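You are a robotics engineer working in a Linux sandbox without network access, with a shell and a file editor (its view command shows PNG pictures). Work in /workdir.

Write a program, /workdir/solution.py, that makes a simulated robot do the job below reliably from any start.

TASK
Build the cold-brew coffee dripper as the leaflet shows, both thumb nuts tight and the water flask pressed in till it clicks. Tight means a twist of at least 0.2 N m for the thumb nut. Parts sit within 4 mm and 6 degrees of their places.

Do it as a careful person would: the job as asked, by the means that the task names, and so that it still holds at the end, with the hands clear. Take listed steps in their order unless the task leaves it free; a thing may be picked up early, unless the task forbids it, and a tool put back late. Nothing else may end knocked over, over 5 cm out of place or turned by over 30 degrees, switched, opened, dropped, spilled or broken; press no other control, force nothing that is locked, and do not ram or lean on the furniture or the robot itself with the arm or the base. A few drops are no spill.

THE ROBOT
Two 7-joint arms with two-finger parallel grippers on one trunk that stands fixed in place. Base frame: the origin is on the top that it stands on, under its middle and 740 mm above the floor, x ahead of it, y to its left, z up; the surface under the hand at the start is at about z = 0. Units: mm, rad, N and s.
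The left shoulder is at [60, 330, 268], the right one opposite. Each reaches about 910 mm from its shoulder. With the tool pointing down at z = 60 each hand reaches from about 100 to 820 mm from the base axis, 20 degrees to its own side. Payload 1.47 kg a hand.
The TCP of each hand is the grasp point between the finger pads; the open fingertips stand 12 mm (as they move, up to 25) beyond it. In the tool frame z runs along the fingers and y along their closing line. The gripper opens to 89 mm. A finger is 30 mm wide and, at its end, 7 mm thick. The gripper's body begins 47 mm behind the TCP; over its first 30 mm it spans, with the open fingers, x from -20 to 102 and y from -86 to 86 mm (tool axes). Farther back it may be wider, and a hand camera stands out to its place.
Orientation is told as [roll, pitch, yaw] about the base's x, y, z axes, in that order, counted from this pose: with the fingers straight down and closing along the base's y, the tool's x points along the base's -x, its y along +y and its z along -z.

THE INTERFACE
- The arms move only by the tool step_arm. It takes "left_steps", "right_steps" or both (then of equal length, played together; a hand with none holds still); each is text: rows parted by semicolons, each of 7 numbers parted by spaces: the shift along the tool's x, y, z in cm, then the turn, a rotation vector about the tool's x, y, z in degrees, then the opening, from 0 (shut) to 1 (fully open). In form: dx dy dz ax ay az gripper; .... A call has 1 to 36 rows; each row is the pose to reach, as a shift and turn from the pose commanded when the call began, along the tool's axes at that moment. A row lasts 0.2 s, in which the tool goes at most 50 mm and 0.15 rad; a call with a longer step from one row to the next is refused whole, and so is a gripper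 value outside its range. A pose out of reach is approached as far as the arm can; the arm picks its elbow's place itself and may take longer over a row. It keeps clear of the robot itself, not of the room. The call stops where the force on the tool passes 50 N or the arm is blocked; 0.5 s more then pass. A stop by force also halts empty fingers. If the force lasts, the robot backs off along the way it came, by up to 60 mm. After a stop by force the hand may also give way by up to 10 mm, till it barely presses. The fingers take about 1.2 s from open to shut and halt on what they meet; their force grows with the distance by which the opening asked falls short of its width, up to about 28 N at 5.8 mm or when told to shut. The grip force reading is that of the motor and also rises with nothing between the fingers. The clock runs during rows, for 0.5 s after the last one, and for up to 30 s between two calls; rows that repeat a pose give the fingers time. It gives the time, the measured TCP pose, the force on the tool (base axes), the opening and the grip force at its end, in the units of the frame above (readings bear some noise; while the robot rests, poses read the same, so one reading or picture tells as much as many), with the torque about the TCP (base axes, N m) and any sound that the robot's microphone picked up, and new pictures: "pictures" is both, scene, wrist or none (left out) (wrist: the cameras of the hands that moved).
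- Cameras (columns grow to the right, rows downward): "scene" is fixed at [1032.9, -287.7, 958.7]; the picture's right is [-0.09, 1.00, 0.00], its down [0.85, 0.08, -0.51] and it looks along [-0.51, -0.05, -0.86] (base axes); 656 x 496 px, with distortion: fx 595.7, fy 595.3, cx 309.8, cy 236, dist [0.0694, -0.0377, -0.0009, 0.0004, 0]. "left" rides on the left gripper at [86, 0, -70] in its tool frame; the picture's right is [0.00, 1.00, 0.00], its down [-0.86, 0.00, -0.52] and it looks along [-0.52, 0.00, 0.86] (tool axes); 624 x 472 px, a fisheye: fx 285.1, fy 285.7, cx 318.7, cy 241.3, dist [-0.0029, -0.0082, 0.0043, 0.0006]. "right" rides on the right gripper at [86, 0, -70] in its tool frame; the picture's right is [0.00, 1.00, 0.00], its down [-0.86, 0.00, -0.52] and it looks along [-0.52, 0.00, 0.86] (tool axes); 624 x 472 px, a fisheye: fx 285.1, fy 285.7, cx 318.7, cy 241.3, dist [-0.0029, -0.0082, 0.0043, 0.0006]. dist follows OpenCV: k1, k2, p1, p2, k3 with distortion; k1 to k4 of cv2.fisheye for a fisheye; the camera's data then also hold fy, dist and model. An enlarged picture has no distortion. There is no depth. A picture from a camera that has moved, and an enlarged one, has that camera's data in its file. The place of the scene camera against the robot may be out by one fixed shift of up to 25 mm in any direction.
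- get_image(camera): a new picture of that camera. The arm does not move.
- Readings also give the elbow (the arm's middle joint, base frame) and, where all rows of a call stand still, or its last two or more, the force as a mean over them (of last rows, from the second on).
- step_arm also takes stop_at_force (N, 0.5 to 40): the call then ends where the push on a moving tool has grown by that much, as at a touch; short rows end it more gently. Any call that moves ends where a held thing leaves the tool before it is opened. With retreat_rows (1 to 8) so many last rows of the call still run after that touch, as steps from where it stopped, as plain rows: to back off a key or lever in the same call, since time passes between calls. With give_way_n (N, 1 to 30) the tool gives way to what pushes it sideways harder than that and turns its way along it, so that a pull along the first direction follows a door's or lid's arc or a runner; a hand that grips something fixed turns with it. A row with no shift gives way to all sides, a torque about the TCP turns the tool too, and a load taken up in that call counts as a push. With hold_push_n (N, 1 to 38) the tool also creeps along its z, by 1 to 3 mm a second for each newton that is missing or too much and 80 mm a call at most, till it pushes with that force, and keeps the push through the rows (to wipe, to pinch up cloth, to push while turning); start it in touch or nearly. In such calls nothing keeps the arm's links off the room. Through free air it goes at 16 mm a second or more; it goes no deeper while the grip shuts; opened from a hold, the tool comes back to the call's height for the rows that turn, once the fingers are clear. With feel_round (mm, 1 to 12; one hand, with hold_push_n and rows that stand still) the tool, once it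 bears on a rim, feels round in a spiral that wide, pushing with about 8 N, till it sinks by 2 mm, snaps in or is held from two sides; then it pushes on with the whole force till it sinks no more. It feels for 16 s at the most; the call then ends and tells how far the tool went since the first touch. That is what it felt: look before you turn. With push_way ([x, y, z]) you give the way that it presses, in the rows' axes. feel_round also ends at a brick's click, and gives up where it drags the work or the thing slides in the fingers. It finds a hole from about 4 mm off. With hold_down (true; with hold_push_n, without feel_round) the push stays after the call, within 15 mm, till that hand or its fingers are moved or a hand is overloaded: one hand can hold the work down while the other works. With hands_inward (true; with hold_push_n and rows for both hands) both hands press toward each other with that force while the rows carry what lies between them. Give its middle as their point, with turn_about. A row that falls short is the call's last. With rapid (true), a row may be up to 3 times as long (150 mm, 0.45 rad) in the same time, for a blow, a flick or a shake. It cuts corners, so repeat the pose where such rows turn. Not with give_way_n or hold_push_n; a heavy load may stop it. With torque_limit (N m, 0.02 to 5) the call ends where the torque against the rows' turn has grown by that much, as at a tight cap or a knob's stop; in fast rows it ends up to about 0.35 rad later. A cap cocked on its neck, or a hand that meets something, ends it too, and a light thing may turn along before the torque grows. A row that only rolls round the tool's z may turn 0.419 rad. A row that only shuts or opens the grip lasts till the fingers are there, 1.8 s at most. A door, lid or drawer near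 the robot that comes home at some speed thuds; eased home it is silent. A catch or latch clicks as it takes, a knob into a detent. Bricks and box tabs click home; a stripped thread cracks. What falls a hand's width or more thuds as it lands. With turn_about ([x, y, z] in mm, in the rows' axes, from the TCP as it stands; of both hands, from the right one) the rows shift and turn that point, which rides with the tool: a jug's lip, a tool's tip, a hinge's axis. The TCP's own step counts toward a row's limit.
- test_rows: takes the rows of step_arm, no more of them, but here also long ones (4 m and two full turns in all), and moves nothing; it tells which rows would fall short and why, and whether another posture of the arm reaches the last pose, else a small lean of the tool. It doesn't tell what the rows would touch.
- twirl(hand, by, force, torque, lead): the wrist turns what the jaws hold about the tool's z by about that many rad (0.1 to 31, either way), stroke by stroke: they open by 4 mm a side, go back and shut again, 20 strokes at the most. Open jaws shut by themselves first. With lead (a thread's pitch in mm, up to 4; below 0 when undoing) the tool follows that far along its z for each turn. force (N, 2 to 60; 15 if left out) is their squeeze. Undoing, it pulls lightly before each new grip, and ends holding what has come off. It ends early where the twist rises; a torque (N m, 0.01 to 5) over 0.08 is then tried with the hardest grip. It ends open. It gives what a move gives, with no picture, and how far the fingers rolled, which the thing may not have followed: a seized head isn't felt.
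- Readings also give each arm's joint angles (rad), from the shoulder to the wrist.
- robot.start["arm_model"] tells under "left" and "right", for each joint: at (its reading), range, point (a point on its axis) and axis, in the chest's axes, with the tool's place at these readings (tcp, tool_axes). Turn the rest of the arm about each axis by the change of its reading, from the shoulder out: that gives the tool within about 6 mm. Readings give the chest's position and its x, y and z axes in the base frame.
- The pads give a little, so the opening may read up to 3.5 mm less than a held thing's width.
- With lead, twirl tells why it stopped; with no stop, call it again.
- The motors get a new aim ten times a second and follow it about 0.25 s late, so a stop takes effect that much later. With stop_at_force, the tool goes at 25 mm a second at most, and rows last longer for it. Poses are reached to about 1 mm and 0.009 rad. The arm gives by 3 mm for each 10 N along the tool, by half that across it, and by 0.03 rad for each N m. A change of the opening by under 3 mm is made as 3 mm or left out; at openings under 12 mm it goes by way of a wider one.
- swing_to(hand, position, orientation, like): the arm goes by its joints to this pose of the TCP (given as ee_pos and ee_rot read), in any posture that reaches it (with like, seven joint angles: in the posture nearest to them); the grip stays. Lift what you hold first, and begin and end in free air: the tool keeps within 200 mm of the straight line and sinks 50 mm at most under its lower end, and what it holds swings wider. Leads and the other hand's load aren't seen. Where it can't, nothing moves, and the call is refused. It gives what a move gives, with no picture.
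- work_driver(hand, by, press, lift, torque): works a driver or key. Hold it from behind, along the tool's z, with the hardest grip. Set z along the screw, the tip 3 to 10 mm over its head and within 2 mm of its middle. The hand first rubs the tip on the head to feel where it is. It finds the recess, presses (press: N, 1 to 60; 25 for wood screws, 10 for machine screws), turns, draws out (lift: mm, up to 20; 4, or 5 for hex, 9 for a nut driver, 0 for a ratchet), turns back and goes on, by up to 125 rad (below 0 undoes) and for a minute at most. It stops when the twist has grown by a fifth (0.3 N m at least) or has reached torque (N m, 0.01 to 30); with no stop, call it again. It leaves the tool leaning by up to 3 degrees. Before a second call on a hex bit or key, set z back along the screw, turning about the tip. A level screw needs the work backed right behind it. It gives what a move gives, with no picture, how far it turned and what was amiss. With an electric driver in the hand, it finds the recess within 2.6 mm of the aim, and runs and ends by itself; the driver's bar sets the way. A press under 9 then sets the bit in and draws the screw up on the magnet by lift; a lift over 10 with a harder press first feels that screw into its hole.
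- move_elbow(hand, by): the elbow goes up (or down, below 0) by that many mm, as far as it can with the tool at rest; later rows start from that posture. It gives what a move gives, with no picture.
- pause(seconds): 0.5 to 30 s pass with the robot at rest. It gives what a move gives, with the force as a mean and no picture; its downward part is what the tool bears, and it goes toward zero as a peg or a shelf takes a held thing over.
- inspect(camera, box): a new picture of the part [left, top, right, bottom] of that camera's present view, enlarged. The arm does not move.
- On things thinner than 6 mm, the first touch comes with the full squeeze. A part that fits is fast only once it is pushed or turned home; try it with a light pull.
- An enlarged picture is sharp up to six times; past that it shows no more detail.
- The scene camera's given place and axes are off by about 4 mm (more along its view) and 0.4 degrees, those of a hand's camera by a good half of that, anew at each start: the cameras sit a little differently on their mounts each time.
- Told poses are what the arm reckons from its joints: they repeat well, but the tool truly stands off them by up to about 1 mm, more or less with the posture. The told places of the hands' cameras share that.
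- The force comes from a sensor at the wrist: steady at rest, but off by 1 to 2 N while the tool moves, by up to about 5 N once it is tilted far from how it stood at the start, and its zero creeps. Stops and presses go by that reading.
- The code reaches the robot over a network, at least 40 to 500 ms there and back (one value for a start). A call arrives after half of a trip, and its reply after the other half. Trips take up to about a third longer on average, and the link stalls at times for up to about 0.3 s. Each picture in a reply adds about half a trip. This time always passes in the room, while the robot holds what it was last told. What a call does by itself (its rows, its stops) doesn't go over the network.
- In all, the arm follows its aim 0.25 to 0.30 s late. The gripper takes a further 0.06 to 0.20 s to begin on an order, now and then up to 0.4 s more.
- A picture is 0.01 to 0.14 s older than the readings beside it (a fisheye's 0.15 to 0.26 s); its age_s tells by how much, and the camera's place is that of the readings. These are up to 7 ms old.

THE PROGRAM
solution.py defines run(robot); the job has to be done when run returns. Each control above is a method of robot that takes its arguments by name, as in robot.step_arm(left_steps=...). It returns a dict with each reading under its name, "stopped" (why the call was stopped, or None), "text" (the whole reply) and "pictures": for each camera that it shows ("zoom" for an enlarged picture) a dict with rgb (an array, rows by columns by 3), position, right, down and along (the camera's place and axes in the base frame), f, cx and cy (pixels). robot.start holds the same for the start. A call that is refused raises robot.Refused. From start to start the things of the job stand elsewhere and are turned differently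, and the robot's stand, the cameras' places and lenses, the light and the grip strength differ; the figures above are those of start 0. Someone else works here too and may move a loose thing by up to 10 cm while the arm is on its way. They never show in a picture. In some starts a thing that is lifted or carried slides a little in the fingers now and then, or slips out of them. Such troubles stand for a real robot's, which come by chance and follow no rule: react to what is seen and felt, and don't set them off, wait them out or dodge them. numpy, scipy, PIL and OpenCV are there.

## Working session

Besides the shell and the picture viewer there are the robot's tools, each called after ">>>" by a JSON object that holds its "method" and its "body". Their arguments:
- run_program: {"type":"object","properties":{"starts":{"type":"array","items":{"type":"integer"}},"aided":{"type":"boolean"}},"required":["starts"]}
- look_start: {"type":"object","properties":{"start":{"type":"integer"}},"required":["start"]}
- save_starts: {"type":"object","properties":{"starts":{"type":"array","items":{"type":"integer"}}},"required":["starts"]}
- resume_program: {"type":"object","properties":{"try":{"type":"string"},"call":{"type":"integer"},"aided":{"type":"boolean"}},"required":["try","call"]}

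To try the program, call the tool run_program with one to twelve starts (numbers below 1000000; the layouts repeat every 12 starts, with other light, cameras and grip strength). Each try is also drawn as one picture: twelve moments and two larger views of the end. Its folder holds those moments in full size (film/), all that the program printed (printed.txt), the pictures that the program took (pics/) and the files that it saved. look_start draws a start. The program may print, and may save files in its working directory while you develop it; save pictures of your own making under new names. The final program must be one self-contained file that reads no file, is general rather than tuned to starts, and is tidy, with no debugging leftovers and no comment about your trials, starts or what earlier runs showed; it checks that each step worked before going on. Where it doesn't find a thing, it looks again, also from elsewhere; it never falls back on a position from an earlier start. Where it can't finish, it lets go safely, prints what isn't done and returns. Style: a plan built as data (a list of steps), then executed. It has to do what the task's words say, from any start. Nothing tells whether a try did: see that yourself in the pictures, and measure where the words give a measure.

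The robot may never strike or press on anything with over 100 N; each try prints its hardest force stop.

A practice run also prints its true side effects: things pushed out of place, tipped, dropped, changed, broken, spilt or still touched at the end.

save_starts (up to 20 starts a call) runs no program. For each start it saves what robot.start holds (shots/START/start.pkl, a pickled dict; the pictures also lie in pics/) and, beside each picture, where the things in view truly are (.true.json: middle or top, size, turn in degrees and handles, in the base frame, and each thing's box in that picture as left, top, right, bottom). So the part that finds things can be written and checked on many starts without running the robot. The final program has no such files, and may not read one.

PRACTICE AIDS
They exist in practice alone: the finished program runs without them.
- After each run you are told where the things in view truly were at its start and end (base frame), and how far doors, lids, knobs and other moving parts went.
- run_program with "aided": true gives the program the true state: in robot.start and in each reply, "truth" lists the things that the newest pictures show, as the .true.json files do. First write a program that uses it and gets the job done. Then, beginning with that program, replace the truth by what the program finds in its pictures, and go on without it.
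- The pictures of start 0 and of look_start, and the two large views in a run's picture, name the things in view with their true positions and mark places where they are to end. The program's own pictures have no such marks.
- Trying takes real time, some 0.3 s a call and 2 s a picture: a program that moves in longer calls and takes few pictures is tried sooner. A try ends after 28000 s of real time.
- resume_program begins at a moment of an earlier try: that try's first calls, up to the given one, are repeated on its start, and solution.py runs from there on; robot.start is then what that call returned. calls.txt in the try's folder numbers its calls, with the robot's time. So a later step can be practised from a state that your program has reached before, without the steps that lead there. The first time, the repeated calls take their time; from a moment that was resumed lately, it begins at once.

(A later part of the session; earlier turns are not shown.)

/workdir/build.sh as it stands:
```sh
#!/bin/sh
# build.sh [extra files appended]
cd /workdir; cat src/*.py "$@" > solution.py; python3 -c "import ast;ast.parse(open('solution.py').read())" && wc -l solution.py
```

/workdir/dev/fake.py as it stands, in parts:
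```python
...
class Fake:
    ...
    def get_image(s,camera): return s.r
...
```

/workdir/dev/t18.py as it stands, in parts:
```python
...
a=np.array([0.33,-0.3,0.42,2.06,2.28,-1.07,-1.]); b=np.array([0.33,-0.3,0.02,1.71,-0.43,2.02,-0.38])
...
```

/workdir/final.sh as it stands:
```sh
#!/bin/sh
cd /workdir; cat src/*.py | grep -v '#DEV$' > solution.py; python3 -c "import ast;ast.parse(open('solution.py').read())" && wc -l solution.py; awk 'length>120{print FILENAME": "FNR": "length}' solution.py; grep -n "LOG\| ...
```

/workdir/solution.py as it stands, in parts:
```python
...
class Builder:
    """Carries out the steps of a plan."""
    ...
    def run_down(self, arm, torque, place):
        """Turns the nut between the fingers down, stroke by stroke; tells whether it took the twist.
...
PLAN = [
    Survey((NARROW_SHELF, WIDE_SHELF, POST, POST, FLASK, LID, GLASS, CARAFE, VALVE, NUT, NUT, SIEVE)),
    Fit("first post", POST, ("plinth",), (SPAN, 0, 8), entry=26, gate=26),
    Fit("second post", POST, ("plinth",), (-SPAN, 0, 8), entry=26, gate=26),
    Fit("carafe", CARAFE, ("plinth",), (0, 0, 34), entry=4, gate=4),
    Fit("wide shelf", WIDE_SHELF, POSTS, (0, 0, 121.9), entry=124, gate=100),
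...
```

```bash
cd /workdir; ./final.sh; cp solution.py /tmp/new_final.py; cat > dev/probe_rd.py <<'E'


def run(robot):
    np.set_printoptions(precision=2, suppress=True, linewidth=200)

    class Proxy:
        Refused = robot.Refused
        start = dict(robot.start, pictures={c: robot.get_image(camera=c)["pictures"][c] for c in ("scene", "left", "right")})

        def __getattr__(self, name):
            def call(**a):
                r = getattr(robot, name)(**a)
                extra = [l[:70] for l in r["text"].splitlines() if not l.startswith(("left", "right", "time", "chest"))]
                print(name[:5], round(a.get("by", 0), 1), "t%.0f" % r["time"], r["right_ee_pos"], "q7", r["right_joint angles"][6], "elbow", r["right_elbow"][2], r["right_contact_force"], r["right_finger_gap"], extra)
                return r
            return call

    b = Builder(Proxy(), PLAN)
    print(b.run_down(b.rig.arms["right"], 0.3, np.array([409.5, -318.5, 281.5])))
E
cat /tmp/new_final.py dev/probe_rd.py > solution.py; tail -3 solution.py
```

```text
2604 solution.py

    b = Builder(Proxy(), PLAN)
    print(b.run_down(b.rig.arms["right"], 0.3, np.array([409.5, -318.5, 281.5])))
```

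>>> {"method": "resume_program", "body": {"try": "runs/038_start143", "call": 448, "aided": true}}

```text
start 143: the program ran to its end; ended at 1236 s after 34 calls; force stops 0; side effects: none; picture: runs/042_start143/film.png
truly, at the start (base frame, mm): stepped post middle [438.0, -184.0, 27.0], turned 56.0 degrees; stepped post middle [484.0, -138.0, 27.0], turned 56.0 degrees; small carafe middle [105.0, -212.0, 45.0], turned 21.0 degrees; wide shelf middle [509.0, -396.0, 24.0], turned -135.0 degrees; grounds glass middle [279.0, -110.0, 46.0], turned -125.0 degrees; drip sieve middle [368.0, 11.0, 31.0], turned 165.0 degrees; narrow shelf middle [587.0, -474.0, 24.0], turned -135.0 degrees; drip valve middle [135.0, 67.0, 17.0], turned 49.0 degrees; flask lid middle [79.0, -106.0, 26.0], turned -17.0 degrees; thumb nut middle [693.0, -492.0, 8.0], turned -125.0 degrees; thumb nut middle [620.0, -567.0, 8.0], turned -145.0 degrees; water flask middle [191.0, -309.0, 32.0], turned -149.0 degrees; dripper leaflet middle [349.0, -678.0, 133.0], turned 147.0 degrees; dripper plinth middle [354.0, -269.0, 30.0], turned 135.0 degrees; dripper parts board middle [396.0, -226.0, 20.0], turned 135.0 degrees
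truly, at the end (base frame, mm): stepped post middle [301.0, -215.0, 142.0], turned -137.0 degrees; stepped post middle [407.0, -321.0, 142.0], turned -137.0 degrees; small carafe middle [354.0, -268.0, 84.0], turned -12.0 degrees; wide shelf middle [355.0, -268.0, 146.0], turned 135.0 degrees; grounds glass middle [355.0, -268.0, 164.0], turned -155.0 degrees; drip sieve middle [356.0, -266.0, 194.0], turned 135.0 degrees; narrow shelf middle [356.0, -267.0, 246.0], turned -45.0 degrees; drip valve middle [135.0, 67.0, 17.0], turned 49.0 degrees; flask lid middle [79.0, -106.0, 26.0], turned -17.0 degrees; thumb nut middle [302.0, -214.0, 259.0], turned -104.0 degrees; thumb nut middle [408.0, -320.0, 259.0], turned -136.0 degrees; water flask middle [191.0, -309.0, 32.0], turned -149.0 degrees; dripper plinth middle [354.0, -269.0, 30.0], turned 135.0 degrees; dripper parts board middle [396.0, -226.0, 20.0], turned 135.0 degrees; dripper leaflet middle [349.0, -678.0, 133.0], turned 147.0 degrees
551.2 [-0.7, -0.4, -0.3] 40.8 ['fingers rolled: 4.398', 'strokes: 2']
step_ 0 t1109 [409.8, -317.8, 281.3] q7 2.238 elbow 551.1 [-0.6, -0.5, -0.4] 40.8 []
step_ 0 t1113 [409.8, -318.0, 282.2] q7 -1.873 elbow 553.0 [-0.7, -0.4, -0.3] 40.8 []
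twirl 4.4 t1123 [409.5, -318.4, 281.1] q7 2.234 elbow 549.9 [-0.5, -0.5, -0.4] 41.2 ['fingers rolled: 4.398', 'strokes: 2']
step_ 0 t1124 [409.6, -318.5, 281.2] q7 2.232 elbow 551.1 [-0.6, -0.4, -0.3] 41.2 []
step_ 0 t1128 [409.2, -318.1, 281.7] q7 -1.878 elbow 553.2 [-0.7, -0.4, -0.4] 41.2 []
twirl 4.4 t1138 [407.8, -318.9, 280.4] q7 2.234 elbow 551.1 [-0.7, -0.3, -0.5] 40.8 ['fingers rolled: 4.398', 'strokes: 2']
step_ 0 t1139 [408.9, -318.6, 281.5] q7 2.232 elbow 551.0 [-0.6, -0.2, -0.4] 40.8 []
step_ 0 t1143 [409.0, -318.3, 281.3] q7 -1.873 elbow 552.9 [-0.5, -0.3, -0.3] 40.8 []
twirl 4.4 t1153 [409.3, -317.9, 280.9] q7 2.234 elbow 551.1 [-0.7, -0.2, -0.4] 40.8 ['fingers rolled: 4.398', 'strokes: 2']
step_ 0 t1154 [409.6, -319.0, 281.1] q7 2.231 elbow 551.1 [-0.7, -0.2, -0.4] 40.8 []
step_ 0 t1158 [409.6, -318.5, 281.0] q7 -1.869 elbow 553.1 [-0.6, -0.3, -0.5] 40.8 []
twirl 4.4 t1168 [408.6, -317.9, 280.9] q7 2.236 elbow 550.0 [-0.7, -0.6, -0.4] 41.2 ['fingers rolled: 4.398', 'strokes: 2']
step_ 0 t1170 [408.8, -318.9, 280.8] q7 2.232 elbow 550.8 [-0.7, -0.5, -0.5] 41.2 []
step_ 0 t1173 [409.1, -319.0, 281.2] q7 -1.876 elbow 553.0 [-0.9, -0.6, -0.4] 41.2 []
twirl 4.4 t1184 [410.1, -319.1, 280.1] q7 2.234 elbow 550.9 [-0.7, -0.5, -0.4] 41.2 ['fingers rolled: 4.398', 'strokes: 2']
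step_ 0 t1185 [409.7, -318.1, 281.3] q7 2.241 elbow 551.0 [-0.8, -0.5, -0.4] 41.2 []
step_ 0 t1188 [409.2, -318.3, 281.8] q7 -1.871 elbow 552.9 [-0.7, -0.6, -0.5] 41.2 []
twirl 4.4 t1199 [408.2, -318.0, 280.9] q7 2.243 elbow 550.0 [-0.6, -0.4, -0.4] 41.6 ['fingers rolled: 4.398', 'strokes: 2']
step_ 0 t1200 [409.5, -317.7, 281.9] q7 2.239 elbow 550.9 [-0.6, -0.2, -0.5] 41.6 []
step_ 0 t1204 [409.7, -318.0, 281.7] q7 -1.873 elbow 553.0 [-0.8, -0.6, -0.5] 41.6 []
twirl 4.4 t1216 [407.5, -319.6, 280.6] q7 2.236 elbow 551.0 [-0.6, -0.4, -0.4] 41.2 ['fingers rolled: 4.398', 'strokes: 2']
step_ 0 t1217 [409.4, -317.9, 281.6] q7 2.241 elbow 551.1 [-0.7, -0.3, -0.4] 41.2 []
step_ 0 t1220 [409.7, -317.6, 281.8] q7 -1.873 elbow 553.0 [-0.7, -0.4, -0.4] 41.2 []
twirl 4.4 t1236 [409.2, -317.7, 281.5] q7 -1.203 elbow 555.1 [-0.6, -0.4, -0.5] 41.2 ['fingers rolled: 0.593', 'strokes: 2', 'stopped: the twist at the wrist rose to the torque asked for']
True
```

```bash
cd /workdir && cp /tmp/new_final.py solution.py && wc -l runs/042_start143/printed.txt
```

```text
32 runs/042_start143/printed.txt
```

```bash
cd /workdir
./build.sh dev/log.py && cp solution.py dev/solution_043.py
```

```text
2660 solution.py
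```

>>> {"method": "run_program", "body": {"starts": [155,156,157,158,159,160,161,162,163,164,165,166]}}

```text
start 155: the program ran to its end; ended at 1350 s after 648 calls; force stops 0; side effects: none; picture: runs/043_start155/film.png
truly, at the start (base frame, mm): stepped post middle [438.0, -184.0, 27.0], turned 56.0 degrees; stepped post middle [484.0, -138.0, 27.0], turned 56.0 degrees; small carafe middle [105.0, -212.0, 45.0], turned 21.0 degrees; wide shelf middle [509.0, -396.0, 24.0], turned -135.0 degrees; grounds glass middle [279.0, -110.0, 46.0], turned -125.0 degrees; drip sieve middle [368.0, 11.0, 31.0], turned 165.0 degrees; narrow shelf middle [587.0, -474.0, 24.0], turned -135.0 degrees; drip valve middle [135.0, 67.0, 17.0], turned 49.0 degrees; flask lid middle [79.0, -106.0, 26.0], turned -17.0 degrees; thumb nut middle [693.0, -492.0, 8.0], turned -125.0 degrees; thumb nut middle [620.0, -567.0, 8.0], turned -145.0 degrees; water flask middle [191.0, -309.0, 32.0], turned -149.0 degrees; dripper leaflet middle [349.0, -678.0, 133.0], turned 147.0 degrees; dripper parts board middle [396.0, -226.0, 20.0], turned 135.0 degrees; dripper plinth middle [354.0, -269.0, 30.0], turned 135.0 degrees
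truly, at the end (base frame, mm): stepped post middle [407.0, -322.0, 142.0], turned -138.0 degrees; stepped post middle [301.0, -216.0, 142.0], turned -137.0 degrees; small carafe middle [354.0, -268.0, 84.0], turned 8.0 degrees; wide shelf middle [354.0, -268.0, 146.0], turned 135.0 degrees; grounds glass middle [354.0, -268.0, 164.0], turned -155.0 degrees; drip sieve middle [354.0, -268.0, 194.0], turned 132.0 degrees; narrow shelf middle [354.0, -268.0, 246.0], turned -45.0 degrees; drip valve middle [354.0, -268.0, 246.0], turned 131.0 degrees; flask lid middle [354.0, -267.0, 348.0], turned -77.0 degrees; thumb nut middle [301.0, -216.0, 259.0], turned -102.0 degrees; thumb nut middle [407.0, -322.0, 259.0], turned -126.0 degrees; water flask middle [354.0, -268.0, 298.0], turned -124.0 degrees; water filter funnel middle [-28.0, -933.0, 339.0], turned -135.0 degrees; filter jug middle [-10.0, -915.0, 235.0], turned -135.0 degrees; dripper leaflet middle [349.0, -678.0, 133.0], turned 147.0 degrees
The dripper is built.

start 156: the program ran to its end; ended at 1270 s after 645 calls; force stops 0; side effects: none; picture: runs/043_start156/film.png
truly, at the start (base frame, mm): stepped post middle [438.0, -184.0, 27.0], turned 51.0 degrees; stepped post middle [484.0, -138.0, 27.0], turned 51.0 degrees; small carafe middle [196.0, -309.0, 44.0], turned 161.0 degrees; wide shelf middle [509.0, -396.0, 24.0], turned -135.0 degrees; grounds glass middle [225.0, -95.0, 46.0], turned 175.0 degrees; drip sieve middle [378.0, 0.0, 31.0], turned -56.0 degrees; narrow shelf middle [587.0, -474.0, 24.0], turned -135.0 degrees; drip valve middle [170.0, -218.0, 34.0], turned -98.0 degrees; flask lid middle [77.0, -112.0, 26.0], turned 15.0 degrees; thumb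 nut middle [709.0, -375.0, 19.0], turned -100.0 degrees; thumb nut middle [697.0, -249.0, 8.0], turned 62.0 degrees; water flask middle [200.0, 70.0, 40.0], turned -165.0 degrees; dripper leaflet middle [377.0, -683.0, 133.0], turned 137.0 degrees; dripper plinth middle [354.0, -269.0, 30.0], turned 135.0 degrees; dripper parts board middle [396.0, -226.0, 20.0], turned 135.0 degrees
truly, at the end (base frame, mm): stepped post middle [407.0, -321.0, 142.0], turned -137.0 degrees; stepped post middle [301.0, -216.0, 142.0], turned -137.0 degrees; small carafe middle [354.0, -268.0, 84.0], turned -123.0 degrees; wide shelf middle [354.0, -268.0, 146.0], turned 135.0 degrees; grounds glass middle [354.0, -268.0, 164.0], turned 130.0 degrees; drip sieve middle [355.0, -268.0, 194.0], turned -85.0 degrees; narrow shelf middle [354.0, -268.0, 246.0], turned -45.0 degrees; drip valve middle [354.0, -269.0, 246.0], turned -113.0 degrees; flask lid middle [354.0, -268.0, 348.0], turned -75.0 degrees; thumb nut middle [407.0, -321.0, 259.0], turned -95.0 degrees; thumb nut middle [301.0, -215.0, 259.0], turned 67.0 degrees; water flask middle [354.0, -269.0, 298.0], turned 3.0 degrees; water filter funnel middle [-28.0, -933.0, 339.0], turned -135.0 degrees; filter jug middle [-10.0, -915.0, 235.0], turned -135.0 degrees; dripper leaflet middle [377.0, -683.0, 133.0], turned 137.0 degrees
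The dripper is built.

start 157: the program ran to its end; ended at 1492 s after 693 calls; force stops 0; side effects: none; picture: runs/043_start157/film.png
truly, at the start (base frame, mm): stepped post middle [438.0, -184.0, 27.0], turned 51.0 degrees; stepped post middle [484.0, -138.0, 27.0], turned 51.0 degrees; small carafe middle [127.0, -230.0, 45.0], turned -125.0 degrees; wide shelf middle [509.0, -396.0, 24.0], turned -135.0 degrees; grounds glass middle [262.0, -85.0, 46.0], turned 135.0 degrees; drip sieve middle [185.0, -153.0, 31.0], turned -174.0 degrees; narrow shelf middle [587.0, -474.0, 24.0], turned -135.0 degrees; drip valve middle [246.0, 11.0, 34.0], turned -59.0 degrees; flask lid middle [113.0, -85.0, 26.0], turned 135.0 degrees; thumb nut middle [450.0, -20.0, 8.0], turned 45.0 degrees; thumb nut middle [629.0, -232.0, 19.0], turned 2.0 degrees; water flask middle [328.0, -30.0, 40.0], turned 175.0 degrees; dripper plinth middle [354.0, -269.0, 30.0], turned 135.0 degrees; dripper leaflet middle [402.0, -713.0, 133.0], turned 140.0 degrees; dripper parts board middle [396.0, -226.0, 20.0], turned 135.0 degrees
truly, at the end (base frame, mm): stepped post middle [301.0, -216.0, 142.0], turned -137.0 degrees; stepped post middle [407.0, -322.0, 142.0], turned -138.0 degrees; small carafe middle [354.0, -268.0, 84.0], turned -154.0 degrees; wide shelf middle [354.0, -268.0, 146.0], turned 135.0 degrees; grounds glass middle [354.0, -268.0, 164.0], turned 105.0 degrees; drip sieve middle [355.0, -268.0, 194.0], turned 160.0 degrees; narrow shelf middle [353.0, -268.0, 246.0], turned -45.0 degrees; drip valve middle [354.0, -268.0, 246.0], turned -104.0 degrees; flask lid middle [354.0, -268.0, 348.0], turned 75.0 degrees; thumb nut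 middle [407.0, -322.0, 259.0], turned 5.0 degrees; thumb nut middle [301.0, -216.0, 259.0], turned -10.0 degrees; water flask middle [354.0, -268.0, 298.0], turned 26.0 degrees; water filter funnel middle [-28.0, -933.0, 339.0], turned -135.0 degrees; filter jug middle [-10.0, -915.0, 235.0], turned -135.0 degrees; dripper leaflet middle [402.0, -713.0, 133.0], turned 140.0 degrees
set in the sieve: the sieve isn't where it was
The dripper is built.

start 158: the program ran to its end; ended at 1271 s after 627 calls; force stops 0; side effects: none; picture: runs/043_start158/film.png
truly, at the start (base frame, mm): stepped post middle [438.0, -184.0, 27.0], turned 52.0 degrees; stepped post middle [484.0, -138.0, 27.0], turned 52.0 degrees; small carafe middle [83.0, -130.0, 50.0], turned 120.0 degrees; wide shelf middle [509.0, -396.0, 24.0], turned -135.0 degrees; grounds glass middle [203.0, 93.0, 46.0], turned 11.0 degrees; drip sieve middle [456.0, -25.0, 27.0], turned -176.0 degrees; narrow shelf middle [587.0, -474.0, 24.0], turned -135.0 degrees; drip valve middle [356.0, 86.0, 17.0], turned 23.0 degrees; flask lid middle [149.0, -45.0, 26.0], turned 82.0 degrees; thumb nut middle [371.0, -424.0, 19.0], turned -159.0 degrees; thumb nut middle [718.0, -283.0, 8.0], turned -159.0 degrees; water flask middle [178.0, -292.0, 32.0], turned -112.0 degrees; dripper plinth middle [354.0, -269.0, 30.0], turned 135.0 degrees; dripper leaflet middle [388.0, -686.0, 133.0], turned 137.0 degrees; dripper parts board middle [396.0, -226.0, 20.0], turned 135.0 degrees
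truly, at the end (base frame, mm): stepped post middle [406.0, -321.0, 142.0], turned -137.0 degrees; stepped post middle [301.0, -216.0, 142.0], turned -137.0 degrees; small carafe middle [354.0, -268.0, 84.0], turned 165.0 degrees; wide shelf middle [354.0, -268.0, 146.0], turned 135.0 degrees; grounds glass middle [355.0, -268.0, 164.0], turned -64.0 degrees; drip sieve middle [356.0, -267.0, 194.0], turned 156.0 degrees; narrow shelf middle [354.0, -268.0, 246.0], turned -44.0 degrees; drip valve middle [353.0, -268.0, 246.0], turned -171.0 degrees; flask lid middle [354.0, -268.0, 348.0], turned 37.0 degrees; thumb nut middle [406.0, -321.0, 259.0], turned -153.0 degrees; thumb nut middle [301.0, -216.0, 259.0], turned -153.0 degrees; water flask middle [353.0, -268.0, 298.0], turned 0.0 degrees; water filter funnel middle [-28.0, -933.0, 339.0], turned -135.0 degrees; filter jug middle [-10.0, -915.0, 235.0], turned -135.0 degrees; dripper leaflet middle [388.0, -686.0, 133.0], turned 137.0 degrees
The dripper is built.

start 159: the program ran to its end; ended at 1268 s after 611 calls; force stops 0; side effects: none; picture: runs/043_start159/film.png
truly, at the start (base frame, mm): stepped post middle [438.0, -184.0, 27.0], turned 53.0 degrees; stepped post middle [484.0, -138.0, 27.0], turned 53.0 degrees; small carafe middle [165.0, -144.0, 50.0], turned -52.0 degrees; wide shelf middle [509.0, -396.0, 24.0], turned -135.0 degrees; grounds glass middle [334.0, -28.0, 46.0], turned 79.0 degrees; drip sieve middle [403.0, 32.0, 26.0], turned 128.0 degrees; narrow shelf middle [587.0, -474.0, 24.0], turned -135.0 degrees; drip valve middle [91.0, -181.0, 23.0], turned -117.0 degrees; flask lid middle [185.0, 123.0, 20.0], turned -166.0 degrees; thumb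 nut middle [704.0, -268.0, 8.0], turned 178.0 degrees; thumb nut middle [516.0, -89.0, 11.0], turned 130.0 degrees; water flask middle [208.0, -67.0, 40.0], turned 134.0 degrees; dripper leaflet middle [376.0, -657.0, 133.0], turned 135.0 degrees; dripper parts board middle [396.0, -226.0, 20.0], turned 135.0 degrees; dripper plinth middle [354.0, -269.0, 30.0], turned 135.0 degrees
truly, at the end (base frame, mm): stepped post middle [301.0, -216.0, 142.0], turned -137.0 degrees; stepped post middle [407.0, -322.0, 142.0], turned -138.0 degrees; small carafe middle [354.0, -268.0, 84.0], turned -22.0 degrees; wide shelf middle [354.0, -269.0, 146.0], turned 135.0 degrees; grounds glass middle [354.0, -268.0, 164.0], turned 19.0 degrees; drip sieve middle [356.0, -268.0, 194.0], turned 97.0 degrees; narrow shelf middle [354.0, -268.0, 246.0], turned -45.0 degrees; drip valve middle [354.0, -268.0, 246.0], turned -87.0 degrees; flask lid middle [355.0, -269.0, 348.0], turned 133.0 degrees; thumb nut middle [301.0, -216.0, 259.0], turned -176.0 degrees; thumb nut middle [407.0, -322.0, 259.0], turned 91.0 degrees; water flask middle [354.0, -268.0, 298.0], turned 72.0 degrees; filter jug middle [-10.0, -915.0, 235.0], turned -135.0 degrees; dripper leaflet middle [376.0, -657.0, 133.0], turned 135.0 degrees
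The dripper is built.

start 160: the program ran to its end; ended at 1371 s after 682 calls; force stops 0; side effects: none; picture: runs/043_start160/film.png
truly, at the start (base frame, mm): stepped post middle [438.0, -184.0, 27.0], turned 57.0 degrees; stepped post middle [484.0, -138.0, 27.0], turned 57.0 degrees; small carafe middle [116.0, -227.0, 44.0], turned -127.0 degrees; wide shelf middle [509.0, -396.0, 24.0], turned -135.0 degrees; grounds glass middle [274.0, -109.0, 46.0], turned -136.0 degrees; drip sieve middle [368.0, 2.0, 31.0], turned -92.0 degrees; narrow shelf middle [587.0, -474.0, 24.0], turned -135.0 degrees; drip valve middle [177.0, 117.0, 23.0], turned 128.0 degrees; flask lid middle [113.0, -85.0, 26.0], turned 135.0 degrees; thumb nut middle [708.0, -371.0, 19.0], turned -97.0 degrees; thumb nut middle [714.0, -457.0, 8.0], turned 50.0 degrees; water flask middle [197.0, -146.0, 40.0], turned -146.0 degrees; dripper leaflet middle [404.0, -712.0, 133.0], turned 123.0 degrees; dripper parts board middle [396.0, -226.0, 20.0], turned 135.0 degrees; dripper plinth middle [354.0, -269.0, 30.0], turned 135.0 degrees
truly, at the end (base frame, mm): stepped post middle [407.0, -322.0, 142.0], turned -137.0 degrees; stepped post middle [300.0, -215.0, 142.0], turned -137.0 degrees; small carafe middle [354.0, -268.0, 84.0], turned -160.0 degrees; wide shelf middle [354.0, -269.0, 146.0], turned 135.0 degrees; grounds glass middle [354.0, -269.0, 164.0], turned -136.0 degrees; drip sieve middle [355.0, -269.0, 194.0], turned -122.0 degrees; narrow shelf middle [353.0, -268.0, 246.0], turned -45.0 degrees; drip valve middle [353.0, -269.0, 246.0], turned 68.0 degrees; flask lid middle [353.0, -270.0, 348.0], turned 75.0 degrees; thumb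 nut middle [407.0, -322.0, 259.0], turned -92.0 degrees; thumb nut middle [300.0, -215.0, 259.0], turned 71.0 degrees; water flask middle [353.0, -269.0, 298.0], turned 83.0 degrees; water filter funnel middle [-28.0, -933.0, 339.0], turned -135.0 degrees; filter jug middle [-10.0, -915.0, 235.0], turned -135.0 degrees; dripper leaflet middle [404.0, -712.0, 133.0], turned 123.0 degrees
find the parts: the plinth isn't where it seemed
find the parts: the plinth isn't where it seemed
The dripper is built.

start 161: the program ran to its end; ended at 1642 s after 725 calls; force stops 0; side effects: none; picture: runs/043_start161/film.png
truly, at the start (base frame, mm): stepped post middle [438.0, -184.0, 27.0], turned 48.0 degrees; stepped post middle [484.0, -138.0, 27.0], turned 48.0 degrees; small carafe middle [190.0, -343.0, 28.0], turned -36.0 degrees; wide shelf middle [509.0, -396.0, 24.0], turned -135.0 degrees; grounds glass middle [284.0, -90.0, 46.0], turned 23.0 degrees; drip sieve middle [160.0, 96.0, 25.0], turned -120.0 degrees; narrow shelf middle [587.0, -474.0, 24.0], turned -135.0 degrees; drip valve middle [204.0, 48.0, 28.0], turned 110.0 degrees; flask lid middle [88.0, -186.0, 21.0], turned -43.0 degrees; thumb nut middle [474.0, -68.0, 19.0], turned 70.0 degrees; thumb nut middle [343.0, -407.0, 19.0], turned -152.0 degrees; water flask middle [134.0, 13.0, 40.0], turned 144.0 degrees; dripper parts board middle [396.0, -226.0, 20.0], turned 135.0 degrees; dripper plinth middle [354.0, -269.0, 30.0], turned 135.0 degrees; dripper leaflet middle [355.0, -697.0, 133.0], turned 121.0 degrees
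truly, at the end (base frame, mm): stepped post middle [301.0, -215.0, 142.0], turned -136.0 degrees; stepped post middle [407.0, -322.0, 142.0], turned -136.0 degrees; small carafe middle [354.0, -267.0, 84.0], turned 12.0 degrees; wide shelf middle [354.0, -268.0, 146.0], turned 135.0 degrees; grounds glass middle [354.0, -268.0, 164.0], turned -22.0 degrees; drip sieve middle [355.0, -267.0, 194.0], turned -45.0 degrees; narrow shelf middle [354.0, -268.0, 246.0], turned -45.0 degrees; drip valve middle [353.0, -267.0, 246.0], turned -153.0 degrees; flask lid middle [353.0, -268.0, 348.0], turned -28.0 degrees; thumb nut middle [301.0, -215.0, 259.0], turned 31.0 degrees; thumb nut middle [407.0, -322.0, 259.0], turned -152.0 degrees; water flask middle [354.0, -267.0, 298.0], turned 109.0 degrees; filter jug middle [-10.0, -915.0, 235.0], turned -135.0 degrees; dripper leaflet middle [355.0, -697.0, 133.0], turned 121.0 degrees
The dripper is built.

start 162: the program ran to its end; ended at 1536 s after 660 calls; force stops 0; side effects: none; picture: runs/043_start162/film.png
truly, at the start (base frame, mm): stepped post middle [438.0, -184.0, 27.0], turned 48.0 degrees; stepped post middle [484.0, -138.0, 27.0], turned 48.0 degrees; small carafe middle [365.0, -20.0, 50.0], turned 44.0 degrees; wide shelf middle [509.0, -396.0, 24.0], turned -135.0 degrees; grounds glass middle [246.0, -96.0, 46.0], turned -102.0 degrees; drip sieve middle [211.0, 93.0, 31.0], turned -66.0 degrees; narrow shelf middle [587.0, -474.0, 24.0], turned -135.0 degrees; drip valve middle [120.0, -72.0, 34.0], turned -10.0 degrees; flask lid middle [71.0, -160.0, 22.0], turned -39.0 degrees; thumb nut middle [646.0, -245.0, 19.0], turned -39.0 degrees; thumb nut middle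 [712.0, -287.0, 12.0], turned 155.0 degrees; water flask middle [167.0, -241.0, 40.0], turned -116.0 degrees; dripper leaflet middle [440.0, -704.0, 133.0], turned 137.0 degrees; dripper plinth middle [354.0, -269.0, 30.0], turned 135.0 degrees; dripper parts board middle [396.0, -226.0, 20.0], turned 135.0 degrees
truly, at the end (base frame, mm): stepped post middle [300.0, -216.0, 142.0], turned -137.0 degrees; stepped post middle [407.0, -322.0, 142.0], turned -137.0 degrees; small carafe middle [355.0, -268.0, 84.0], turned 104.0 degrees; wide shelf middle [354.0, -269.0, 146.0], turned 135.0 degrees; grounds glass middle [354.0, -269.0, 164.0], turned -132.0 degrees; drip sieve middle [356.0, -268.0, 194.0], turned -126.0 degrees; narrow shelf middle [354.0, -268.0, 246.0], turned -45.0 degrees; drip valve middle [354.0, -268.0, 246.0], turned -70.0 degrees; flask lid middle [354.0, -268.0, 348.0], turned 36.0 degrees; thumb nut middle [300.0, -215.0, 259.0], turned -49.0 degrees; thumb nut middle [407.0, -322.0, 259.0], turned -70.0 degrees; water flask middle [354.0, -268.0, 298.0], turned 14.0 degrees; filter jug middle [-10.0, -915.0, 235.0], turned -135.0 degrees
The dripper is built.

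start 163: the program ran to its end; ended at 1347 s after 660 calls; force stops 0; side effects: none; picture: runs/043_start163/film.png
truly, at the start (base frame, mm): stepped post middle [438.0, -184.0, 27.0], turned 50.0 degrees; stepped post middle [484.0, -138.0, 27.0], turned 50.0 degrees; small carafe middle [208.0, -191.0, 50.0], turned 4.0 degrees; wide shelf middle [509.0, -396.0, 24.0], turned -135.0 degrees; grounds glass middle [262.0, -49.0, 46.0], turned 153.0 degrees; drip sieve middle [126.0, -122.0, 31.0], turned -61.0 degrees; narrow shelf middle [587.0, -474.0, 24.0], turned -135.0 degrees; drip valve middle [173.0, 101.0, 23.0], turned -108.0 degrees; flask lid middle [98.0, -206.0, 17.0], turned 50.0 degrees; thumb nut middle [586.0, -156.0, 8.0], turned -168.0 degrees; thumb nut middle [627.0, -201.0, 11.0], turned 152.0 degrees; water flask middle [123.0, 7.0, 40.0], turned -89.0 degrees; dripper leaflet middle [392.0, -665.0, 133.0], turned 137.0 degrees; dripper parts board middle [396.0, -226.0, 20.0], turned 135.0 degrees; dripper plinth middle [354.0, -269.0, 30.0], turned 135.0 degrees
truly, at the end (base frame, mm): stepped post middle [407.0, -321.0, 142.0], turned -138.0 degrees; stepped post middle [301.0, -216.0, 142.0], turned -137.0 degrees; small carafe middle [354.0, -268.0, 84.0], turned -38.0 degrees; wide shelf middle [354.0, -268.0, 146.0], turned 135.0 degrees; grounds glass middle [354.0, -268.0, 164.0], turned 123.0 degrees; drip sieve middle [355.0, -268.0, 194.0], turned -50.0 degrees; narrow shelf middle [354.0, -268.0, 246.0], turned -45.0 degrees; drip valve middle [355.0, -268.0, 246.0], turned 133.0 degrees; flask lid middle [355.0, -268.0, 348.0], turned 95.0 degrees; thumb nut middle [407.0, -321.0, 259.0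], turned -178.0 degrees; thumb nut middle [301.0, -216.0, 259.0], turned 143.0 degrees; water flask middle [355.0, -268.0, 298.0], turned 145.0 degrees; water filter funnel middle [-28.0, -933.0, 339.0], turned -135.0 degrees; filter jug middle [-10.0, -915.0, 235.0], turned -135.0 degrees; dripper leaflet middle [392.0, -665.0, 133.0], turned 137.0 degrees
set in the flask: the flask has moved
The dripper is built.

start 164: the program ran to its end; ended at 1547 s after 714 calls; force stops 0; side effects: none; picture: runs/043_start164/film.png
truly, at the start (base frame, mm): stepped post middle [438.0, -184.0, 27.0], turned 53.0 degrees; stepped post middle [484.0, -138.0, 27.0], turned 53.0 degrees; small carafe middle [178.0, -286.0, 45.0], turned -22.0 degrees; wide shelf middle [509.0, -396.0, 24.0], turned -135.0 degrees; grounds glass middle [234.0, -169.0, 46.0], turned 165.0 degrees; drip sieve middle [130.0, 48.0, 27.0], turned 14.0 degrees; narrow shelf middle [587.0, -474.0, 24.0], turned -135.0 degrees; drip valve middle [83.0, -175.0, 23.0], turned 176.0 degrees; flask lid middle [212.0, 96.0, 26.0], turned 147.0 degrees; thumb nut middle [507.0, -81.0, 11.0], turned 122.0 degrees; thumb nut middle [767.0, -332.0, 8.0], turned 25.0 degrees; water flask middle [250.0, 9.0, 40.0], turned -169.0 degrees; dripper plinth middle [354.0, -269.0, 30.0], turned 135.0 degrees; dripper leaflet middle [368.0, -650.0, 133.0], turned 144.0 degrees; dripper parts board middle [396.0, -226.0, 20.0], turned 135.0 degrees
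truly, at the end (base frame, mm): stepped post middle [301.0, -216.0, 142.0], turned -137.0 degrees; stepped post middle [407.0, -322.0, 142.0], turned -138.0 degrees; small carafe middle [354.0, -268.0, 84.0], turned 53.0 degrees; wide shelf middle [354.0, -268.0, 146.0], turned 135.0 degrees; grounds glass middle [354.0, -268.0, 164.0], turned 151.0 degrees; drip sieve middle [355.0, -268.0, 194.0], turned 55.0 degrees; narrow shelf middle [355.0, -268.0, 246.0], turned -45.0 degrees; drip valve middle [355.0, -269.0, 246.0], turned -139.0 degrees; flask lid middle [355.0, -269.0, 348.0], turned 102.0 degrees; thumb nut middle [407.0, -321.0, 259.0], turned 83.0 degrees; thumb nut middle [301.0, -216.0, 259.0], turned 17.0 degrees; water flask middle [355.0, -269.0, 298.0], turned 65.0 degrees; filter jug middle [-10.0, -915.0, 235.0], turned -135.0 degrees; dripper leaflet middle [368.0, -650.0, 133.0], turned 144.0 degrees
find the parts: the plinth isn't where it seemed
set in the wide shelf: the wide shelf slipped out of the fingers
set in the wide shelf: the wide shelf slipped out of the fingers
The dripper is built.

start 165: the program ran to its end; ended at 2614 s after 1070 calls; force stops 0; side effects: none; picture: runs/043_start165/film.png
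truly, at the start (base frame, mm): stepped post middle [438.0, -184.0, 27.0], turned 55.0 degrees; stepped post middle [484.0, -138.0, 27.0], turned 55.0 degrees; small carafe middle [137.0, -255.0, 42.0], turned -99.0 degrees; wide shelf middle [509.0, -396.0, 24.0], turned -135.0 degrees; grounds glass middle [157.0, 156.0, 28.0], turned 46.0 degrees; drip sieve middle [340.0, 29.0, 31.0], turned 12.0 degrees; narrow shelf middle [587.0, -474.0, 24.0], turned -135.0 degrees; drip valve middle [255.0, 9.0, 34.0], turned -139.0 degrees; flask lid middle [78.0, -183.0, 20.0], turned -169.0 degrees; thumb nut middle [774.0, -427.0, 8.0], turned 11.0 degrees; thumb nut middle [607.0, -149.0, 8.0], turned 83.0 degrees; water flask middle [306.0, -76.0, 40.0], turned -53.0 degrees; dripper parts board middle [396.0, -226.0, 20.0], turned 135.0 degrees; dripper plinth middle [354.0, -269.0, 30.0], turned 135.0 degrees
truly, at the end (base frame, mm): stepped post middle [438.0, -184.0, 27.0], turned 55.0 degrees; stepped post middle [484.0, -138.0, 27.0], turned 55.0 degrees; small carafe middle [137.0, -255.0, 42.0], turned -99.0 degrees; wide shelf middle [509.0, -396.0, 24.0], turned -135.0 degrees; grounds glass middle [157.0, 156.0, 28.0], turned 46.0 degrees; drip sieve middle [340.0, 29.0, 31.0], turned 12.0 degrees; narrow shelf middle [587.0, -474.0, 24.0], turned -135.0 degrees; drip valve middle [255.0, 9.0, 34.0], turned -139.0 degrees; flask lid middle [78.0, -183.0, 20.0], turned -169.0 degrees; thumb nut middle [774.0, -427.0, 8.0], turned 11.0 degrees; thumb nut middle [607.0, -149.0, 8.0], turned 83.0 degrees; water flask middle [306.0, -76.0, 40.0], turned -53.0 degrees; water filter funnel middle [-28.0, -933.0, 339.0], turned -135.0 degrees; dripper leaflet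 middle [348.0, -666.0, 133.0], turned 140.0 degrees; filter jug middle [-10.0, -915.0, 235.0], turned -135.0 degrees
find the parts: can't find the post
find the parts: can't find the post
find the parts: can't find the post
Not done: find the parts; set in the first post; set in the second post; set in the carafe; set in the wide shelf; set in the grounds glass; set in the sieve; set in the narrow shelf; set in the first nut; tighten the first nut; set in the second nut; tighten the second nut; make sure that the first nut is still tight; set in the valve; set in the flask; press the flask in; set in the lid

start 166: the program ran to its end; ended at 1398 s after 679 calls; force stops 0; side effects: none; picture: runs/043_start166/film.png
truly, at the start (base frame, mm): stepped post middle [438.0, -184.0, 27.0], turned 58.0 degrees; stepped post middle [484.0, -138.0, 27.0], turned 58.0 degrees; small carafe middle [210.0, -170.0, 50.0], turned -126.0 degrees; wide shelf middle [509.0, -396.0, 24.0], turned -135.0 degrees; grounds glass middle [331.0, 0.0, 46.0], turned -36.0 degrees; drip sieve middle [172.0, 92.0, 27.0], turned -72.0 degrees; narrow shelf middle [587.0, -474.0, 24.0], turned -135.0 degrees; drip valve middle [330.0, 96.0, 23.0], turned -34.0 degrees; flask lid middle [163.0, -252.0, 22.0], turned 40.0 degrees; thumb nut middle [673.0, -348.0, 19.0], turned -8.0 degrees; thumb nut middle [722.0, -411.0, 19.0], turned 24.0 degrees; water flask middle [117.0, -101.0, 40.0], turned 134.0 degrees; dripper leaflet middle [343.0, -680.0, 133.0], turned 135.0 degrees; dripper parts board middle [396.0, -226.0, 20.0], turned 135.0 degrees; dripper plinth middle [354.0, -269.0, 30.0], turned 135.0 degrees
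truly, at the end (base frame, mm): stepped post middle [301.0, -216.0, 142.0], turned -137.0 degrees; stepped post middle [407.0, -321.0, 142.0], turned -136.0 degrees; small carafe middle [354.0, -268.0, 84.0], turned -156.0 degrees; wide shelf middle [354.0, -268.0, 146.0], turned 135.0 degrees; grounds glass middle [355.0, -269.0, 164.0], turned -96.0 degrees; drip sieve middle [356.0, -268.0, 194.0], turned 19.0 degrees; narrow shelf middle [354.0, -268.0, 246.0], turned -45.0 degrees; drip valve middle [355.0, -268.0, 246.0], turned 29.0 degrees; flask lid middle [355.0, -268.0, 348.0], turned -19.0 degrees; thumb nut middle [301.0, -216.0, 259.0], turned -3.0 degrees; thumb nut middle [407.0, -321.0, 259.0], turned 16.0 degrees; water flask middle [355.0, -268.0, 298.0], turned 124.0 degrees; dripper leaflet middle [343.0, -680.0, 133.0], turned 135.0 degrees; filter jug middle [-10.0, -915.0, 235.0], turned -135.0 degrees
set in the lid: the lid isn't where it was
The dripper is built.
```

```bash
cd /workdir
echo "arm contact lines:"; grep -l "leant\|hardest press\|blocked" runs/043_*/log.txt; for d in runs/043_*; do echo -n "$d torque:$(grep -c 'torque asked' $d/log.txt) twirls:$(grep -c ' twirl ' $d/log.txt) snap:$(grep -c 'snap\|click' $d/log.txt) other:$(grep ' twirl ' $d/log.txt | grep -v 'torque asked' | grep -vc "[0-9]  \['fingers")"; echo; done; grep -v "^   \[" runs/043_start165/log.txt | cut -c1-170 | head -90
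```

```text
arm contact lines:
runs/043_start155 torque:3 twirls:21 snap:1 other:0
runs/043_start156 torque:3 twirls:20 snap:1 other:0
runs/043_start157 torque:3 twirls:22 snap:1 other:0
runs/043_start158 torque:3 twirls:20 snap:1 other:0
runs/043_start159 torque:3 twirls:20 snap:1 other:0
runs/043_start160 torque:3 twirls:20 snap:1 other:0
runs/043_start161 torque:3 twirls:20 snap:1 other:0
runs/043_start162 torque:3 twirls:20 snap:1 other:0
runs/043_start163 torque:3 twirls:21 snap:1 other:0
runs/043_start164 torque:3 twirls:21 snap:1 other:0
runs/043_start165 torque:0 twirls:0 snap:0 other:0
runs/043_start166 torque:3 twirls:21 snap:1 other:0
===== find the parts
sheets 0.85 ('parts board', ([ 388., -230.,    0.]), 135) ('leaflet', ([ 340., -674.,    0.]), 141)
plinth 0.89 [[  -0.71   -0.7    -0.    350.56]  [   0.7    -0.71    0.   -269.12]  [  -0.      0.      1.     12.37]  [   0.      0.      0.      1.  ]]
  fit#0 calibrate plinth | 0.88 p6 [-2.  -2.2 -0.9] [ 0.1  0.  -0. ]
cal [-0.76  0.9   1.16 -0.    0.    0.  ] [ 353.56 -268.94   11.45]
parts board [ 396.08 -226.63   -0.32] 135.08
leaflet [ 344.19 -670.05    3.75] 140.21
gather narrow shelf ((1.02), ([ 587., -474.,   24.])) ((0.32), ([  80., -180.,   12.]))
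  fit#1 examine narrow shelf | 0.93 p3 [-0.2  0.1  0.3] [-1.   0.1 -0.5]
gather wide shelf ((0.98), ([ 509., -397.,   25.])) ((0.21), ([  91., -190.,    8.]))
  fit#2 examine wide shelf | 0.89 p3 [-0.3  0.1 -0.2] [-1.6 -0.5 -0.3]
gather post ((0.57), ([ 253., -335.,   17.])) ((0.5), ([ 106., -190.,   36.])) ((-0.33), ([ 444., -529.,   49.])) ((-0.37), ([110.,   9.,  42.])) ((-0.8), ([ 644., -233.,
  fit#3 examine post | 0.37 p3 [1.9 0.7 0.6] [-8.6  8.  -0. ]
   alikes [0.25 0.24 0.21 0.21 0.22 0.22 0.22 0.21 0.23 0.24 0.25 0.25 0.24 0.34 0.27]
  fit#4 examine post | 0.38 p3 [-0.  -0.1  0.1] [-0.1  0.1  0. ]
  fit#5 examine post | 0.29 p3 [ 1.3 -2.   0.5] [ 3.3 -3.5  0.3]
   alikes [ 0.27 -3.14 -2.09 -1.43 -1.08 -0.77 -0.17 -0.18  0.22  0.03 -0.01 -0.35 -0.04 -0.43 -0.38]
  fit#6 examine post | 0.20 p3 [ 0.1 -1.   0.3] [-1.4  1.   1.9]
gather post ((0.57), ([ 253., -335.,   17.])) ((0.5), ([ 106., -190.,   36.])) ((-0.33), ([ 444., -529.,   49.])) ((-0.37), ([110.,   9.,  42.])) ((-0.8), ([ 644., -233.,
  fit#7 examine post | 0.37 p3 [2.1 0.4 0.5] [-8.3  7.7 -0. ]
   alikes [0.25 0.23 0.22 0.22 0.24 0.23 0.24 0.2  0.22 0.22 0.26 0.32 0.34 0.27 0.27]
  fit#8 examine post | 0.32 p3 [-1.5 -0.4 -1.3] [-8.   7.5  0.2]
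  fit#9 examine post | 0.27 p3 [ 0.5 -0.5 -0.9] [ 3.  -3.4  0.1]
   alikes [ 0.15 -3.07 -2.48 -1.57 -1.2  -0.65 -0.07 -0.32  0.18  0.08 -0.13 -0.32 -0.02 -0.39 -0.47]
  fit#10 examine post | 0.21 p3 [-0.5 -0.7  0.5] [-2.8 -0.5  2.4]
gather flask ((0.75), ([307., -76.,  39.]))
  fit#11 examine flask | 0.84 p3 [-1.3 -0.5  1.7] [ 1.4  2.1 -0.7]
   alikes [ 1.02  0.7  -0.05]
gather lid ((0.92), ([  78., -184.,   20.]))
  fit#12 examine lid | 0.88 p3 [0.6 0.9 1. ] [0.5 0.5 0.2]
   alikes [ 0.88 -0.53  0.15]
gather grounds glass ((0.32), ([155., 160.,  24.])) ((-0.32), ([ 955., -308.,   33.])) ((-0.6), ([ 895., -325.,   71.])) ((-3.5), ([ 596., -480.,    6.]))
gather carafe ((0.74), ([ 136., -254.,   42.]))
  fit#13 examine carafe | 0.44 p3 [ 0.5 -0.2 -0.9] [ 4.5 -3.6 -0.2]
   alikes [ 0.54 -0.04  1.06]
gather valve ((0.89), ([254.,   9.,  34.])) ((-0.4), ([ 607., -151.,   13.])) ((-2.21), ([ 779., -431.,   -2.]))
  fit#14 examine valve | 0.90 p3 [ 1.  -0.4  0.5] [ 1.  -1.5 -0. ]
   alikes [0.9  0.05 0.34]
gather thumb nut ((1.02), ([ 607., -149.,    9.]))
  fit#15 examine thumb nut | 0.78 p3 [-0.4 -0.3 -0.5] [-1.5  1.6 -0. ]
   alikes [0.9  0.67 0.68]
gather thumb nut ((0.79), ([ 773., -428.,    9.]))
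  fit#16 examine thumb nut | 0.84 p3 [ 0.9  0.5 -3.6] [2.8 5.3 0. ]
   alikes [0.77 0.9  0.9 ]
gather sieve ((0.86), ([340.,  29.,  32.])) ((0.44), ([ -25., -343.,   17.])) ((0.09), ([269., 333.,  35.])) ((-0.21), ([104., 326.,   6.])) ((-0.49), ([ 538., -467.,   1
  fit#17 examine sieve | 0.78 p3 [ 0.2  0.2 -0.7] [-0.4  0.   0. ]
   alikes [ 0.78 -0.48  0.11]
  fit#18 examine sieve | 0.78 p3 [-0.1 -0.   0.1] [-0.1  0.2  0. ]
gather post ((0.91), ([ 483., -139.,   28.])) ((0.75), ([ 537., -118.,   18.])) ((0.67), ([ 620., -201.,   19.])) ((0.59), ([146.,  57.,  14.]))
  fit#19 examine post | 0.91 p3 [ 1.5  0.8 -0.1] [ 4.4 -4.8  0.4]
   alikes [0.91 0.22 0.27 0.33 0.46 0.55 0.61 0.69 0.68 0.58 0.52 0.35 0.47 0.27 0.29]
gather post ((0.75), ([ 537., -118.,   18.])) ((0.68), ([107.,  14.,  21.])) ((0.67), ([ 612., -192.,   17.])) ((0.64), ([-13., -68.,  16.])) ((0.64), ([ 237., -320.,   1
  fit#20 examine post | 0.26 p3 [ 0.2 -1.1  3.2] [ 6.4 -4.7  0.4]
   alikes [0.21 0.2  0.18 0.17 0.19 0.19 0.19 0.17 0.19 0.18 0.21 0.23 0.16 0.18 0.24]
  fit#21 examine post | 0.42 p3 [-0.3 -0.1  0.4] [-0.2 -0.2 -0.3]
  fit#22 examine post | 0.19 p3 [ 0.5 -1.7 -0.8] [13.8 13.8 -0.4]
   alikes [0.11 0.24 0.14 0.19 0.14 0.14 0.07 0.05 0.07 0.07 0.07 0.2  0.22 0.19 0.18]
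  fit#23 examine post | 0.30 p3 [-0. -0.  0.] [-0. -0.  0.]
  fit#24 examine post | 0.22 p3 [-0.3  0.3 -0.1] [1.1 0.8 2. ]
   alikes [0.14 0.23 0.2  0.24 0.23 0.19 0.17 0.16 0.12 0.23 0.22 0.24 0.23 0.11 0.07]
  fit#25 examine post | 0.24 p3 [-0.2  0.2  0.4] [0.7 0.6 0. ]
  fit#26 examine post | 0.28 p3 [-0.1  2.  -3.3] [-15.3  16.5   0.2]
   alikes [ 0.19  0.11 -0.    0.02  0.08  0.16  0.04  0.08  0.05  0.15  0.05 -0.01 -0.23 -0.27 -0.18]
  fit#27 examine post | 0.32 p3 [ 0.1 -0.1  0.1] [-0. -0.  0.]
gather grounds glass ((0.43), ([ 850., -143.,   46.])) ((0.32), ([ 964., -231.,   42.])) ((-0.4), ([153., 159.,  22.])) ((-2.29), ([ 540., -530.,   13.])) ((-2.54), ([ 59
NOWAY ([ 2.4 , -0.79,  0.58,  2.74, -0.2 ,  1.33, -1.16]) ([0.07, 0.74, 0.12, 1.31, 0.33, 0.67, 1.15])
  fit#28 calibrate plinth | 0.89 p2 [ 0.1 -0.2 -0.1] [-0.   0.  -0.3]
cal [-1.88 -2.14  1.89 -0.    0.   -0.  ] [ 353.65 -268.72   11.36]
  fit#29 examine grounds glass | 0.23 p3 [-5.2  3.8  3.5] [ 1.4 -1.1 -0.1]
   alikes [0.14 0.04 0.07]
  fit#30 examine grounds glass | 0.34 p3 [-0.5 -1.6  0.1] [-2.5  0.9  0.7]
  fit#31 examine grounds glass | 0.37 p3 [-3.6  1.2  5.4] [ 0.7 -2.6  1.4]
   alikes [0.38 0.12 0.32]
  fit#32 examine grounds glass | 0.37 p3 [ 1.6  0.4 -2.4] [-1.9  2.   2. ]
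DROOP 0.64
DROOP 0.64
gather post ((0.73), ([ 684., -473.,    8.])) ((0.7), ([112.,  27.,  11.])) ((0.68), ([ 199., -280.,   17.])) ((0.66), ([108.,  15.,  21.])) ((0.64), ([ 237., -320.,   15
  fit#33 examine post | 0.25 p3 [-0.1 -1.9  2. ] [-13.1 -11.8  -0.1]
   alikes [0.25 0.06 0.15 0.22 0.22 0.23 0.22 0.23 0.22 0.23 0.24 0.25 0.25 0.24 0.14]
  fit#34 examine post | 0.33 p3 [-0.  -0.1 -0.3] [-0.1  0.1 -0. ]
  fit#35 examine post | 0.26 p3 [ 0.3 -0.6  3.6] [19.9 20.2 -0. ]
   alikes [0.15 0.09 0.09 0.11 0.09 0.08 0.08 0.12 0.15 0.14 0.16 0.17 0.18 0.26 0.27]
  fit#36 examine post | 0.33 p3 [-0.   0.1 -0. ] [ 0.4  0.  -0.1]
  fit#37 examine post | 0.31 p3 [-1.2 -0.2 -7.5] [-19.3  19.1   0.3]
   alikes [ 0.31 -0.01 -0.    0.12 -0.11  0.07 -0.2   0.09  0.3   0.31  0.34  0.34  0.31  0.26  0.32]
  fit#38 examine post | 0.37 p3 [-0.2  0.  -0. ] [-0.   0.1  0. ]
  fit#39 examine post | 0.23 p3 [ 1.  -2.4  2.1] [3.3 7.  0.8]
   alikes [0.19 0.23 0.21 0.13 0.16 0.15 0.14 0.04 0.13 0.14 0.06 0.19 0.17 0.15 0.15]
  fit#40 examine post | 0.27 p3 [-1.9 -2.   0. ] [ 0.6  0.7 -0. ]
  fit#41 examine post | 0.31 p3 [ 0.6  1.3 -6.1] [-4.   2.7 -0.3]
```

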